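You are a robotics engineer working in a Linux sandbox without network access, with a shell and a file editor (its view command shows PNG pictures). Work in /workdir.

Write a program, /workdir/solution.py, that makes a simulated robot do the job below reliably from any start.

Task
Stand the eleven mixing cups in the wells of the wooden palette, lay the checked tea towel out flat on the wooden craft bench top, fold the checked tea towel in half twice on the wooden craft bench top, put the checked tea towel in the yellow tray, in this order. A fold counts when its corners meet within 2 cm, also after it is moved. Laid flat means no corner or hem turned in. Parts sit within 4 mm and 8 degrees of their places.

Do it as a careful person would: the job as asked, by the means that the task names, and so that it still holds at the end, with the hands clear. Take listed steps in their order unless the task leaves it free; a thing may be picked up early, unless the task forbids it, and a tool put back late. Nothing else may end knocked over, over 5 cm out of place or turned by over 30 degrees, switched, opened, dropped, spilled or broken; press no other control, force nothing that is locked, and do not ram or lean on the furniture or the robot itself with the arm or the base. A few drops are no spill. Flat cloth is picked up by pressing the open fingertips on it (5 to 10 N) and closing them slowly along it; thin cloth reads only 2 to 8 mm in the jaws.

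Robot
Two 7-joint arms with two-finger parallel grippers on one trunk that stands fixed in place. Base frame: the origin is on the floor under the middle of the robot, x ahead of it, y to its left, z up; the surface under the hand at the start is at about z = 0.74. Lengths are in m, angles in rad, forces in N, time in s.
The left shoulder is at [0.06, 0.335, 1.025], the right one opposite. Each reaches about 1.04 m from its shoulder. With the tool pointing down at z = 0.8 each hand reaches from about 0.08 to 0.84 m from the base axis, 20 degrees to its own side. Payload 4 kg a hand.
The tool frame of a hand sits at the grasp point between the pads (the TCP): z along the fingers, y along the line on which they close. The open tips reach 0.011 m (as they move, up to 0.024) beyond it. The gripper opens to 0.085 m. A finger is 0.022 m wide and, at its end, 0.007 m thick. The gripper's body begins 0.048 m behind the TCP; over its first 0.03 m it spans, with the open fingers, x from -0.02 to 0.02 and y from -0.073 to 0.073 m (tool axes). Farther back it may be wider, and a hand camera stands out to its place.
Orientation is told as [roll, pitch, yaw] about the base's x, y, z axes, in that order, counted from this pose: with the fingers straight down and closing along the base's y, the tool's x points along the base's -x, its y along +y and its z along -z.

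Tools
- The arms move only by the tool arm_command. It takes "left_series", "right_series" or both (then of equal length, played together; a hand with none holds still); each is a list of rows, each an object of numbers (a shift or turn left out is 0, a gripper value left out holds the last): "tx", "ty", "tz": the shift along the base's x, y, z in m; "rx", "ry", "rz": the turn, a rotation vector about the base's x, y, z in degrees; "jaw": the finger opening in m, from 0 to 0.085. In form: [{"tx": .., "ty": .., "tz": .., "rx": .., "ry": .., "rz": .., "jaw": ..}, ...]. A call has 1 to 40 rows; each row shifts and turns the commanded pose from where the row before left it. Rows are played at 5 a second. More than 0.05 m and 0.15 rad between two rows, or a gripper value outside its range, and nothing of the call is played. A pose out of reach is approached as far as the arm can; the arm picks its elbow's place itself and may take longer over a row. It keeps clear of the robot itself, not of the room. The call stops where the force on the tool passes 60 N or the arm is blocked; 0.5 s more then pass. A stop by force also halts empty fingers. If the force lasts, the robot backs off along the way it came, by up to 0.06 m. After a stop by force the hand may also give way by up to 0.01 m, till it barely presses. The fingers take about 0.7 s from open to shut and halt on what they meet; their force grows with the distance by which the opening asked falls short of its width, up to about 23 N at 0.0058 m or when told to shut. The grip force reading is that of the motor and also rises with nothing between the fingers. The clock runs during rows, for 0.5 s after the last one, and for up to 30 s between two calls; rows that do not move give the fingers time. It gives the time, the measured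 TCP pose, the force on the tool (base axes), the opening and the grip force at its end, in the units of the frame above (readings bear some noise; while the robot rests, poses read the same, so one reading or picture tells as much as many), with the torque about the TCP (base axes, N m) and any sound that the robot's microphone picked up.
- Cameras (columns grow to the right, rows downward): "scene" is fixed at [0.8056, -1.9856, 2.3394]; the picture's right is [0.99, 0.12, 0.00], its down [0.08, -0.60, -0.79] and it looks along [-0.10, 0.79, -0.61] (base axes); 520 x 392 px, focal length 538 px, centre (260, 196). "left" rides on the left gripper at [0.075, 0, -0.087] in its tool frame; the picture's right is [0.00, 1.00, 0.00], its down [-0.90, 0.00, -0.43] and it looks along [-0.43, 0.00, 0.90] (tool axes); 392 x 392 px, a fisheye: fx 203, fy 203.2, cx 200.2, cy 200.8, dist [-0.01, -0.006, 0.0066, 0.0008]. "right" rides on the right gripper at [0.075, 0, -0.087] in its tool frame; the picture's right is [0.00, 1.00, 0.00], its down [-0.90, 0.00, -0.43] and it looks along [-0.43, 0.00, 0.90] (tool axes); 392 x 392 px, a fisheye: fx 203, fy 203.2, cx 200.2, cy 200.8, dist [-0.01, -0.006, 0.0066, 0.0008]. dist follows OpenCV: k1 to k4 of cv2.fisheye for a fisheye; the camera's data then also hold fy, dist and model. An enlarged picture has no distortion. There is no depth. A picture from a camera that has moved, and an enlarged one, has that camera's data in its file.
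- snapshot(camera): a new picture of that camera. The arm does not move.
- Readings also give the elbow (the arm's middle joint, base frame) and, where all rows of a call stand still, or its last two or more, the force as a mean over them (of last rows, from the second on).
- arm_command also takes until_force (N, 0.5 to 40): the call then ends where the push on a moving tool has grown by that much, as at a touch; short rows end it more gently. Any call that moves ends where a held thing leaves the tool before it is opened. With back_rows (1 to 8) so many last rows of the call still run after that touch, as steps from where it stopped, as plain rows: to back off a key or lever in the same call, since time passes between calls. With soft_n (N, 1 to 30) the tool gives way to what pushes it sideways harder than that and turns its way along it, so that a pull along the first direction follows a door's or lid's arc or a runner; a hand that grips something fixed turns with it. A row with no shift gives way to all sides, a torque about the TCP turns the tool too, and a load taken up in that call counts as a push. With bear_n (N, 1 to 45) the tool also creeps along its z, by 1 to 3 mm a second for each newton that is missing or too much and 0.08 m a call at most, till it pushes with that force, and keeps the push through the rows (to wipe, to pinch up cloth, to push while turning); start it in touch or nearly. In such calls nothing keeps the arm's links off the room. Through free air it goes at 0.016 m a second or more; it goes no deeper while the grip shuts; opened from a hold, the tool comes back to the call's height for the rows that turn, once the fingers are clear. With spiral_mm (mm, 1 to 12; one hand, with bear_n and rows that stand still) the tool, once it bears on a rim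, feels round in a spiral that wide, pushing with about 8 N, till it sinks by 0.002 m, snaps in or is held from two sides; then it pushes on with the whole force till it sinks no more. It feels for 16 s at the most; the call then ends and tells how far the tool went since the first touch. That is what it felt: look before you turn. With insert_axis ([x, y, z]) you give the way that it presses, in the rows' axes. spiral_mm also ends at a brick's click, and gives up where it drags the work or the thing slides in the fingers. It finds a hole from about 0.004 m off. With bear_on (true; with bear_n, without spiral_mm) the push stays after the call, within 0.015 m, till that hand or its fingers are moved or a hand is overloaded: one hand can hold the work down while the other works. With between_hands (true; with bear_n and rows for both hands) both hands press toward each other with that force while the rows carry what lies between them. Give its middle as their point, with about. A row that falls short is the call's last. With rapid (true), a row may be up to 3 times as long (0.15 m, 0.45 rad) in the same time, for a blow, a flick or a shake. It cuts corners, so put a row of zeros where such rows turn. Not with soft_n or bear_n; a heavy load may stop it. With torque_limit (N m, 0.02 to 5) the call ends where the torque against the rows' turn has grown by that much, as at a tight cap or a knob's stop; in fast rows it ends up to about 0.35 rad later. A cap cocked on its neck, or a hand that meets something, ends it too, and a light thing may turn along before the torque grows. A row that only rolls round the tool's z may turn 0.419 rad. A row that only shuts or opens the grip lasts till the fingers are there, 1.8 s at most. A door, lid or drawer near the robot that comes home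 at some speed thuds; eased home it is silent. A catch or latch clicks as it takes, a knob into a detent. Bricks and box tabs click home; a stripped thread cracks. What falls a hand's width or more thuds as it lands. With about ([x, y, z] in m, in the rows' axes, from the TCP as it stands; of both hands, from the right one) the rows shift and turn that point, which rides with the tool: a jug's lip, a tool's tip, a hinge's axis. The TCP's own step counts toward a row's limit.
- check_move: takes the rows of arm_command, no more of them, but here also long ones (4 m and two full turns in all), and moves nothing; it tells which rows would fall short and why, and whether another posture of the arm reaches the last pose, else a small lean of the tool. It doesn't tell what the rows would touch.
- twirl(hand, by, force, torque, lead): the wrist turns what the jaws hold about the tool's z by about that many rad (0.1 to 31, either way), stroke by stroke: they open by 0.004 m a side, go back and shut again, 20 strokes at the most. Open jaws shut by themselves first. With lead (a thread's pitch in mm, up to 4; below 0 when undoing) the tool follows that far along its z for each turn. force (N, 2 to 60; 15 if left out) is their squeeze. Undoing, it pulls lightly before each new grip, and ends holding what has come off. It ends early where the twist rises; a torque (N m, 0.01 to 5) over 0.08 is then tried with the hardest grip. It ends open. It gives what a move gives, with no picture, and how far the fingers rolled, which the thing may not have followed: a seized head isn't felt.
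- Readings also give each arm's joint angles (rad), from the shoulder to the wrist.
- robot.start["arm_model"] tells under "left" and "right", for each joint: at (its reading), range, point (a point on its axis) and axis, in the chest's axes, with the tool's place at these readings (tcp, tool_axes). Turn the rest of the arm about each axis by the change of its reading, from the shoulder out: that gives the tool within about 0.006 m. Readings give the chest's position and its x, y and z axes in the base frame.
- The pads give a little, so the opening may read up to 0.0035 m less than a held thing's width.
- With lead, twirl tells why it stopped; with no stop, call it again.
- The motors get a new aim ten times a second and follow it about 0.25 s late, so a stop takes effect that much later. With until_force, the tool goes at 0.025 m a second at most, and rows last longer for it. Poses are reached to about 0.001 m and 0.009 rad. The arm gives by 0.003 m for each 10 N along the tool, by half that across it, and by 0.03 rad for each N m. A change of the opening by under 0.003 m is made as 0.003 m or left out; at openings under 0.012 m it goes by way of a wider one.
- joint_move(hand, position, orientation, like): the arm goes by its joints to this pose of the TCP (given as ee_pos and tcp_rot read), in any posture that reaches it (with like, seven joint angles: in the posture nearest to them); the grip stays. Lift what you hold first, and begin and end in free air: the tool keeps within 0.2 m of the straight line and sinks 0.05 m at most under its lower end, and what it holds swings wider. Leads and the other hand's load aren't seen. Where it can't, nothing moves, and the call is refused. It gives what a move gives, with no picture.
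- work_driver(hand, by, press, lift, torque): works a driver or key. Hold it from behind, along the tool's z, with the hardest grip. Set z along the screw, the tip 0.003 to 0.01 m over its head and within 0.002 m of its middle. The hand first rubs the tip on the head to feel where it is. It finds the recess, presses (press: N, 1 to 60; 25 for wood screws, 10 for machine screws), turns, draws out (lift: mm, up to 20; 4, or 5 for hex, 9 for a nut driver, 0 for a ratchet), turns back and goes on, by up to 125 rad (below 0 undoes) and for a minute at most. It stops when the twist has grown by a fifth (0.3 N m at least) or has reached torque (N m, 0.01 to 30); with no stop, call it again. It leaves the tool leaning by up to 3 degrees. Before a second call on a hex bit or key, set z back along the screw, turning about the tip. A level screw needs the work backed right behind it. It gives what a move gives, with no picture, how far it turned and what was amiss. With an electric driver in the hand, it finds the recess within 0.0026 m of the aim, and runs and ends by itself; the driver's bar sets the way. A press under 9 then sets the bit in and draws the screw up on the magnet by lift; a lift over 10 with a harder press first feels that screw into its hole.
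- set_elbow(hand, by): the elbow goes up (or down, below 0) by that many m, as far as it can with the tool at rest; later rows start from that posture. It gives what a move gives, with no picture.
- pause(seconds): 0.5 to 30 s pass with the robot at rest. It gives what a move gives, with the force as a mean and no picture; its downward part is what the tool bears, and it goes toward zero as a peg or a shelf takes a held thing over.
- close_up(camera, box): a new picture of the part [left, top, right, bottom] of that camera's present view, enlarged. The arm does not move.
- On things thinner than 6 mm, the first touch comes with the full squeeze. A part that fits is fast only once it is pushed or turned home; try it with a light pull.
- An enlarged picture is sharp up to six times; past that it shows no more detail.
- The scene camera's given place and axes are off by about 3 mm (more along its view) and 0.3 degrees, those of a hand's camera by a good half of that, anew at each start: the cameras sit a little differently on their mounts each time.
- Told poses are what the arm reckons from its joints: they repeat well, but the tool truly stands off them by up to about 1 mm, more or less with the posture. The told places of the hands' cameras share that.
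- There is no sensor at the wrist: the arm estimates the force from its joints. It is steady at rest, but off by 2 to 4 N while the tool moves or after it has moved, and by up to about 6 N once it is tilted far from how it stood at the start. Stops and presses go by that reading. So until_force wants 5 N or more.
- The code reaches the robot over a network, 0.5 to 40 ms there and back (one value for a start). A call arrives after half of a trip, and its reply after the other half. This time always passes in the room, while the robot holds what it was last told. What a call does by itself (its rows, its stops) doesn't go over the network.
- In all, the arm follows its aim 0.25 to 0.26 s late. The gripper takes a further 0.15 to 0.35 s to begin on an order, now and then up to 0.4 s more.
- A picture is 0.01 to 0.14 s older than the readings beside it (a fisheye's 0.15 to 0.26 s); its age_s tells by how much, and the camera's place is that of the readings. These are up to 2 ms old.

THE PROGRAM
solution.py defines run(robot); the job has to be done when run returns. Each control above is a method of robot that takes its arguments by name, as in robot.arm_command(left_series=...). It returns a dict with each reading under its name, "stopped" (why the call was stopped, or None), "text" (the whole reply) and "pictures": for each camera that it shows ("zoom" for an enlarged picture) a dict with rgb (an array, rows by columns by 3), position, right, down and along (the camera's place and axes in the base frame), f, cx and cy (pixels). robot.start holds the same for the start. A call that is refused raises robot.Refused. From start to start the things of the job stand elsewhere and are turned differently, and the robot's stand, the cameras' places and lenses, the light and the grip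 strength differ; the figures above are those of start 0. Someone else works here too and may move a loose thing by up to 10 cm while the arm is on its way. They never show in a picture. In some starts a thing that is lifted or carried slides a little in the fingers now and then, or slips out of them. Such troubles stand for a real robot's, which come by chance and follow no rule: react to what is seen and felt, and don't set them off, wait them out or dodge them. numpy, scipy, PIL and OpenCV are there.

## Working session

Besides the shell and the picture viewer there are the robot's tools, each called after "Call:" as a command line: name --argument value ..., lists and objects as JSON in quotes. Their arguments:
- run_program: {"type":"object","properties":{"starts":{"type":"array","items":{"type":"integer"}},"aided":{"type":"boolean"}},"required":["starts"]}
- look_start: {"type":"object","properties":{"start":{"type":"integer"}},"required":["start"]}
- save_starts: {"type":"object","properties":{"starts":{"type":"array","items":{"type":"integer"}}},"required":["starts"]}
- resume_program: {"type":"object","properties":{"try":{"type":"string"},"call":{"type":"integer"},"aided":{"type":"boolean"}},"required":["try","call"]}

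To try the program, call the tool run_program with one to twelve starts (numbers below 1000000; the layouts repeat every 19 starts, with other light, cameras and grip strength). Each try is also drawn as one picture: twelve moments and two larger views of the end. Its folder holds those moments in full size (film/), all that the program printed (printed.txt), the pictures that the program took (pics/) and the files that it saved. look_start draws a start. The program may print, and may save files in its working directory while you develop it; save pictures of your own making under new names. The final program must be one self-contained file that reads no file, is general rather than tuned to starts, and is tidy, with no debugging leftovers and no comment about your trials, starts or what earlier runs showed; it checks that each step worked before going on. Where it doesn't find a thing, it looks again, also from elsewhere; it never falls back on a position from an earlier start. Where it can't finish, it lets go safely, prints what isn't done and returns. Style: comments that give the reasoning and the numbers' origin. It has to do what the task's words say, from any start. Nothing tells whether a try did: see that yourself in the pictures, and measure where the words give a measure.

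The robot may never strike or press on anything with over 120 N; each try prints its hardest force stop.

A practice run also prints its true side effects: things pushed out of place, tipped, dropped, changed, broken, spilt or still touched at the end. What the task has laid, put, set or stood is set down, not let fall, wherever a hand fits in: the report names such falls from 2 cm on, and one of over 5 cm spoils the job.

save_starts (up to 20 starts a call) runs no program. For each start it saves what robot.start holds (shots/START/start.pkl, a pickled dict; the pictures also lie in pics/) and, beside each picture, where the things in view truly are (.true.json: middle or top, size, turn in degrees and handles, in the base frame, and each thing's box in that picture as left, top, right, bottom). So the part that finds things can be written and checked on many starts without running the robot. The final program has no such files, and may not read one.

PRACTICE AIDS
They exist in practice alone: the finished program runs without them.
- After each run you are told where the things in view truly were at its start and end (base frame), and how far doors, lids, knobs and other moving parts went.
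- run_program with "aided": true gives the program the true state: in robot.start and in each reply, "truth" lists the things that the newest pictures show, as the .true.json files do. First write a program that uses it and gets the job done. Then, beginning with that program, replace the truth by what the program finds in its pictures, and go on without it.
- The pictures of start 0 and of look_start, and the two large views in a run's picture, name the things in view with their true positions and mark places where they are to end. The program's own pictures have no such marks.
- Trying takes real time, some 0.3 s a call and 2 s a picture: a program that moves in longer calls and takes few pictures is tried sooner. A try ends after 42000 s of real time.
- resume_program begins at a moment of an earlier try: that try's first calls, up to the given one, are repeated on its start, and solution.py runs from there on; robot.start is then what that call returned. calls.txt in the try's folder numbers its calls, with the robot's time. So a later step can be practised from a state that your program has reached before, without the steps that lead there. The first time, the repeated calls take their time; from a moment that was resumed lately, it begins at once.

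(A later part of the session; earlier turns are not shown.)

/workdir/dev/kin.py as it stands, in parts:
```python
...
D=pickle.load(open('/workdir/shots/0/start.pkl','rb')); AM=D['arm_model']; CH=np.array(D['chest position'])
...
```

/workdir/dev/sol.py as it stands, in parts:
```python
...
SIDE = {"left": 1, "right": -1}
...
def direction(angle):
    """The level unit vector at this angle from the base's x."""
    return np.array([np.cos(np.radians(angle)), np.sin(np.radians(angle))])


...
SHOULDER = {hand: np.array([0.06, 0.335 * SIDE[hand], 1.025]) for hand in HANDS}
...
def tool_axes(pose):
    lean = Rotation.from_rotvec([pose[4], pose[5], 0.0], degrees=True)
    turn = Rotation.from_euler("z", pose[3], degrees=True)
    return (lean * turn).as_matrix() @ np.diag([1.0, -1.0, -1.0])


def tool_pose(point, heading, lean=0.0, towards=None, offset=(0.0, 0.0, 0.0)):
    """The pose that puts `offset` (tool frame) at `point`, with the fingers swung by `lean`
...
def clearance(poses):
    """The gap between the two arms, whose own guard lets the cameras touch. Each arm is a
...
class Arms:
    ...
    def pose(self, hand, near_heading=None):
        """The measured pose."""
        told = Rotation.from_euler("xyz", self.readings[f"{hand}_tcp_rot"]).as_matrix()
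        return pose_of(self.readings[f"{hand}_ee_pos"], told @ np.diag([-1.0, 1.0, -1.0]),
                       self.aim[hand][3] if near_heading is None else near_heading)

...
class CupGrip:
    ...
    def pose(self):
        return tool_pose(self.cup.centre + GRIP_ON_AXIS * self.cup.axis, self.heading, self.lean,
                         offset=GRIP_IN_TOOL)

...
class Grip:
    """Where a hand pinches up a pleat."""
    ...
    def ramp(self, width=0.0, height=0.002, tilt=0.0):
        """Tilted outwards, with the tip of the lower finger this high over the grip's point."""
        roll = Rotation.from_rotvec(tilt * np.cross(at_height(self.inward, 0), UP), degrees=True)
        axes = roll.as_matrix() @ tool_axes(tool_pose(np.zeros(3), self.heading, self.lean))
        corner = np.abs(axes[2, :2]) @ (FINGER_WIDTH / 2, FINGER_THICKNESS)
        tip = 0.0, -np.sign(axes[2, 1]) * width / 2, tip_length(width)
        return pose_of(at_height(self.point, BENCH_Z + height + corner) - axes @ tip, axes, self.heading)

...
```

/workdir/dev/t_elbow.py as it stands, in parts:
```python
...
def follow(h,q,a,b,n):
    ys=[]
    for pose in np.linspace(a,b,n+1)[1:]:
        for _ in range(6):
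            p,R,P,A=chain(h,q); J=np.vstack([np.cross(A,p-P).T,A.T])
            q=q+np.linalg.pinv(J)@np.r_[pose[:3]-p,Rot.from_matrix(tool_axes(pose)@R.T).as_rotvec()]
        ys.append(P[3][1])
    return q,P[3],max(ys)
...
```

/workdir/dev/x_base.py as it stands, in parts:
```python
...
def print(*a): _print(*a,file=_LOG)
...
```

```bash
cd /workdir && cat > dev/t_cl3.py <<'E'
import sys,os; sys.path.insert(0,'/workdir/dev'); os.chdir('/tmp')
from t_elbow import *
def post(h,path):
    q=np.array([0,0.2,0,1.6,0,1.3,0.]); a=tool_pose([0.42,0.335*SIDE[h],1.08],0)
    for b in path: q,e,m=follow(h,q,a,b,8); a=b
    R=tool_axes(a); w=a[:3]-0.31*R[:,2]; J=[a[:3]-0.05*R[:,2],w,e,SHOULDER[h]]
    return np.vstack([a[:3]+R@[0.05,0,-0.1],*(np.linspace(u,v,12) for u,v in zip(J,J[1:]))]),q,e,w
name=lambda i:'cam' if i==0 else ['hand','fore','upper'][(i-1)//12]+str((i-1)%12)
for x0,yl in((0.37,0.146),(0.37,0.11),(0.37,0.03),(0.42,0.11)):
  for b in(-45,-25,0):
    for tilt,ll in((45,-25),(35,-25),(45,-10)):
        d=direction(b); c=np.array([x0,yl-0.055*(1+b/45)])
        L=Grip('left',c+0.08*d,d,np.zeros(2),0.085,heading=b,lean=ll).pose(0)
        out=[]
        for s,z in((-0.015,0.03),(0.015,0)):
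            R=Grip('right',c+s*d,d,d,0.06,heading=b+90).ramp(0.06,z,tilt)
            A,B=post('left',[L]),post('right',[R]); D=np.linalg.norm(A[0][:,None]-B[0],axis=-1); i,j=np.unravel_index(D.argmin(),D.shape)
            out+=[round(D.min()-0.09,3),name(i),name(j)]
        print(x0,yl,b,tilt,ll,*out,'up',round(clearance(dict(left=L,right=R)),3),'Le',A[2].round(2),'Re',B[2].round(2),'Rw',B[3].round(2),'q',B[1][4:].round(1))
E
python3 dev/t_cl3.py
```

```text
0.37 0.146 -45 45 -25 -0.028 upper6 fore3 0.001 upper6 fore4 up -0.01 Le [0.37 0.16 1.25] Re [0.2  0.03 1.18] Rw [0.23 0.28 1.  ] q [ 0.8  1.5 -0.9]
0.37 0.146 -45 35 -25 -0.03 upper5 fore3 0.001 upper5 fore3 up -0.012 Le [0.37 0.16 1.25] Re [0.22 0.   1.22] Rw [0.26 0.25 1.03] q [ 0.7  1.3 -0.8]
0.37 0.146 -45 45 -10 -0.003 upper7 fore3 0.014 hand0 hand0 up 0.014 Le [0.34 0.19 1.31] Re [0.2  0.03 1.18] Rw [0.23 0.28 1.  ] q [ 0.8  1.5 -0.9]
0.37 0.146 -25 45 -25 0.006 upper8 hand11 0.029 hand0 hand0 up 0.027 Le [0.39 0.18 1.25] Re [0.19 0.01 1.24] Rw [0.19 0.2  1.  ] q [ 1.1  1.2 -0.9]
0.37 0.146 -25 35 -25 0.003 upper6 hand11 0.017 hand0 hand0 up 0.017 Le [0.39 0.18 1.25] Re [ 0.21 -0.02  1.27] Rw [0.23 0.18 1.03] q [ 0.9  1.  -0.8]
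0.37 0.146 -25 45 -10 0.021 upper8 hand11 0.014 hand0 hand0 up 0.014 Le [0.35 0.2  1.3 ] Re [0.19 0.01 1.24] Rw [0.19 0.2  1.  ] q [ 1.1  1.2 -0.9]
0.37 0.146 0 45 -25 0.065 hand0 hand0 0.029 hand0 hand0 up 0.029 Le [0.39 0.21 1.25] Re [ 0.16 -0.02  1.29] Rw [0.17 0.09 1.  ] q [ 1.5  0.8 -1.1]
0.37 0.146 0 35 -25 0.054 hand0 hand0 0.017 hand0 hand0 up 0.017 Le [0.39 0.21 1.25] Re [ 0.18 -0.05  1.31] Rw [0.22 0.09 1.03] q [ 1.3  0.6 -0.7]
0.37 0.146 0 45 -10 0.049 hand1 hand0 0.014 hand0 hand0 up 0.014 Le [0.35 0.21 1.3 ] Re [ 0.16 -0.02  1.29] Rw [0.17 0.09 1.  ] q [ 1.5  0.8 -1.1]
0.37 0.11 -45 45 -25 -0.027 upper6 fore3 0.003 upper5 fore4 up -0.01 Le [0.37 0.14 1.24] Re [0.21 0.02 1.21] Rw [0.23 0.25 1.  ] q [ 0.9  1.4 -0.9]
0.37 0.11 -45 35 -25 -0.029 upper5 fore2 0.003 upper4 fore3 up -0.014 Le [0.37 0.14 1.24] Re [ 0.23 -0.01  1.24] Rw [0.26 0.22 1.03] q [ 0.8  1.2 -0.9]
0.37 0.11 -45 45 -10 0.002 upper7 fore2 0.014 hand0 hand0 up 0.014 Le [0.34 0.17 1.3 ] Re [0.21 0.02 1.21] Rw [0.23 0.25 1.  ] q [ 0.9  1.4 -0.9]
0.37 0.11 -25 45 -25 0.026 upper7 hand11 0.029 hand0 hand0 up 0.029 Le [0.38 0.16 1.23] Re [ 0.2  -0.01  1.26] Rw [0.19 0.17 1.  ] q [ 1.1  1.1 -1. ]
0.37 0.11 -25 35 -25 0.021 upper6 hand11 0.017 hand0 hand0 up 0.017 Le [0.38 0.16 1.23] Re [ 0.21 -0.04  1.28] Rw [0.23 0.15 1.03] q [ 1.   1.  -0.8]
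0.37 0.11 -25 45 -10 0.043 upper8 hand11 0.014 hand0 hand0 up 0.014 Le [0.35 0.18 1.29] Re [ 0.2  -0.01  1.26] Rw [0.19 0.17 1.  ] q [ 1.1  1.1 -1. ]
0.37 0.11 0 45 -25 0.065 hand0 hand0 0.029 hand0 hand0 up 0.029 Le [0.39 0.19 1.24] Re [ 0.16 -0.03  1.3 ] Rw [0.17 0.05 1.  ] q [ 1.6  0.8 -1.2]
0.37 0.11 0 35 -25 0.054 hand0 hand0 0.017 hand0 hand0 up 0.017 Le [0.39 0.19 1.24] Re [ 0.17 -0.05  1.32] Rw [0.22 0.06 1.03] q [ 1.4  0.5 -0.9]
0.37 0.11 0 45 -10 0.049 hand1 hand0 0.014 hand0 hand0 up 0.014 Le [0.35 0.19 1.3 ] Re [ 0.16 -0.03  1.3 ] Rw [0.17 0.05 1.  ] q [ 1.6  0.8 -1.2]
0.37 0.03 -45 45 -25 -0.018 upper5 fore2 0.006 upper4 fore4 up -0.015 Le [0.36 0.1  1.2 ] Re [ 0.22 -0.01  1.25] Rw [0.23 0.17 1.  ] q [ 0.9  1.2 -1.1]
0.37 0.03 -45 35 -25 -0.02 upper4 fore1 0.004 upper3 fore3 up -0.017 Le [0.36 0.1  1.2 ] Re [ 0.23 -0.05  1.28] Rw [0.26 0.14 1.03] q [ 0.8  1.1 -1. ]
0.37 0.03 -45 45 -10 0.021 upper5 fore3 0.014 hand0 hand0 up 0.014 Le [0.34 0.13 1.27] Re [ 0.22 -0.01  1.25] Rw [0.23 0.17 1.  ] q [ 0.9  1.2 -1.1]
0.37 0.03 -25 45 -25 0.065 hand0 hand0 0.029 hand0 hand0 up 0.029 Le [0.38 0.11 1.19] Re [ 0.2  -0.03  1.29] Rw [0.19 0.09 1.  ] q [ 1.2  1.  -1.2]
0.37 0.03 -25 35 -25 0.054 hand0 hand0 0.017 hand0 hand0 up 0.017 Le [0.38 0.11 1.19] Re [ 0.21 -0.06  1.31] Rw [0.23 0.07 1.03] q [ 1.1  0.8 -1. ]
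0.37 0.03 -25 45 -10 0.049 hand1 hand0 0.014 hand0 hand0 up 0.014 Le [0.35 0.13 1.26] Re [ 0.2  -0.03  1.29] Rw [0.19 0.09 1.  ] q [ 1.2  1.  -1.2]
0.37 0.03 0 45 -25 0.065 hand0 hand0 0.029 hand0 hand0 up 0.029 Le [0.39 0.15 1.21] Re [ 0.16 -0.04  1.31] Rw [ 0.17 -0.03  1.  ] q [ 1.9  0.7 -1.5]
0.37 0.03 0 35 -25 0.054 hand0 hand0 0.017 hand0 hand0 up 0.017 Le [0.39 0.15 1.21] Re [ 0.15 -0.06  1.33] Rw [ 0.22 -0.02  1.03] q [ 1.8  0.4 -1.3]
0.37 0.03 0 45 -10 0.049 hand1 hand0 0.014 hand0 hand0 up 0.014 Le [0.35 0.14 1.27] Re [ 0.16 -0.04  1.31] Rw [ 0.17 -0.03  1.  ] q [ 1.9  0.7 -1.5]
0.42 0.11 -45 45 -25 -0.033 upper5 fore3 -0.004 upper4 fore4 up -0.018 Le [0.39 0.14 1.21] Re [0.23 0.01 1.2 ] Rw [0.28 0.25 1.  ] q [ 0.9  1.4 -0.8]
0.42 0.11 -45 35 -25 -0.034 upper4 fore2 -0.005 upper3 fore4 up -0.022 Le [0.39 0.14 1.21] Re [ 0.25 -0.02  1.23] Rw [0.31 0.22 1.03] q [ 0.8  1.2 -0.8]
0.42 0.11 -45 45 -10 0.01 upper5 fore3 0.014 hand0 hand0 up 0.014 Le [0.36 0.18 1.28] Re [0.23 0.01 1.2 ] Rw [0.28 0.25 1.  ] q [ 0.9  1.4 -0.8]
0.42 0.11 -25 45 -25 0.015 upper6 hand11 0.029 hand0 hand0 up 0.026 Le [0.4  0.16 1.2 ] Re [ 0.21 -0.01  1.25] Rw [0.24 0.17 1.  ] q [ 1.1  1.1 -0.9]
0.42 0.11 -25 35 -25 0.008 upper5 hand11 0.017 hand0 hand0 up 0.017 Le [0.4  0.16 1.2 ] Re [ 0.23 -0.04  1.28] Rw [0.28 0.15 1.03] q [ 1.   0.9 -0.7]
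0.42 0.11 -25 45 -10 0.044 upper6 fore1 0.014 hand0 hand0 up 0.014 Le [0.37 0.18 1.27] Re [ 0.21 -0.01  1.25] Rw [0.24 0.17 1.  ] q [ 1.1  1.1 -0.9]
0.42 0.11 0 45 -25 0.065 hand0 hand0 0.029 hand0 hand0 up 0.029 Le [0.41 0.19 1.21] Re [ 0.16 -0.03  1.3 ] Rw [0.22 0.05 1.  ] q [ 1.6  0.6 -1.1]
0.42 0.11 0 35 -25 0.054 hand0 hand0 0.017 hand0 hand0 up 0.017 Le [0.41 0.19 1.21] Re [ 0.19 -0.05  1.31] Rw [0.27 0.06 1.03] q [ 1.3  0.5 -0.7]
0.42 0.11 0 45 -10 0.049 hand1 hand0 0.014 hand0 hand0 up 0.014 Le [0.37 0.19 1.27] Re [ 0.16 -0.03  1.3 ] Rw [0.22 0.05 1.  ] q [ 1.6  0.6 -1.1]
```

```bash
cd /workdir; ls; ls src dev; wc -l src/*
```

```text
dev
pics
runs
shots
solution.py
src
src_bak10
src_bak8
src_bak9
start0
view
dev:
after_flat.py
boards.py
brief.py
build.py
cfg.sh
corners.py
creases.py
e1.py
e2.py
e3.py
e4.py
e5.py
e6.py
e7.py
ed.py
flow.py
gaps.py
hang1.py
hooks.py
kin.py
l610.sh
l654.sh
l658.sh
last.sh
layers.py
mock.py
mont.py
packets.py
pick.sh
sol.py
summ.py
t_blunt.py
t_cl.py
t_cl2.py
t_cl3.py
t_class.py
t_corner.py
t_cup.py
t_deep.py
t_edge.py
t_elbow.py
t_flat.py
t_gap.py
t_gap2.py
t_pat.py
t_ridge.py
t_spots.py
t_sv.py
tips.py
vis.py
x1.py
x2.py
x3.py
x4.py
x_base.py
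y1.py
y10.py
y2.py
y3.py
y4.py
y5.py
y6.py
y7.py
y8.py
y9.py
z1.py
z2.py

src:
p0_head.py
p1_arms.py
p2_views.py
p3_bench.py
p4_cups_seen.py
p5_cups_job.py
p6_towel_seen.py
p7_towel_hands.py
p8_towel_job.py
p9_run.py
    76 src/p0_head.py
   243 src/p1_arms.py
   158 src/p2_views.py
   139 src/p3_bench.py
   188 src/p4_cups_seen.py
   262 src/p5_cups_job.py
   270 src/p6_towel_seen.py
   455 src/p7_towel_hands.py
   314 src/p8_towel_job.py
   136 src/p9_run.py
  2241 total
```

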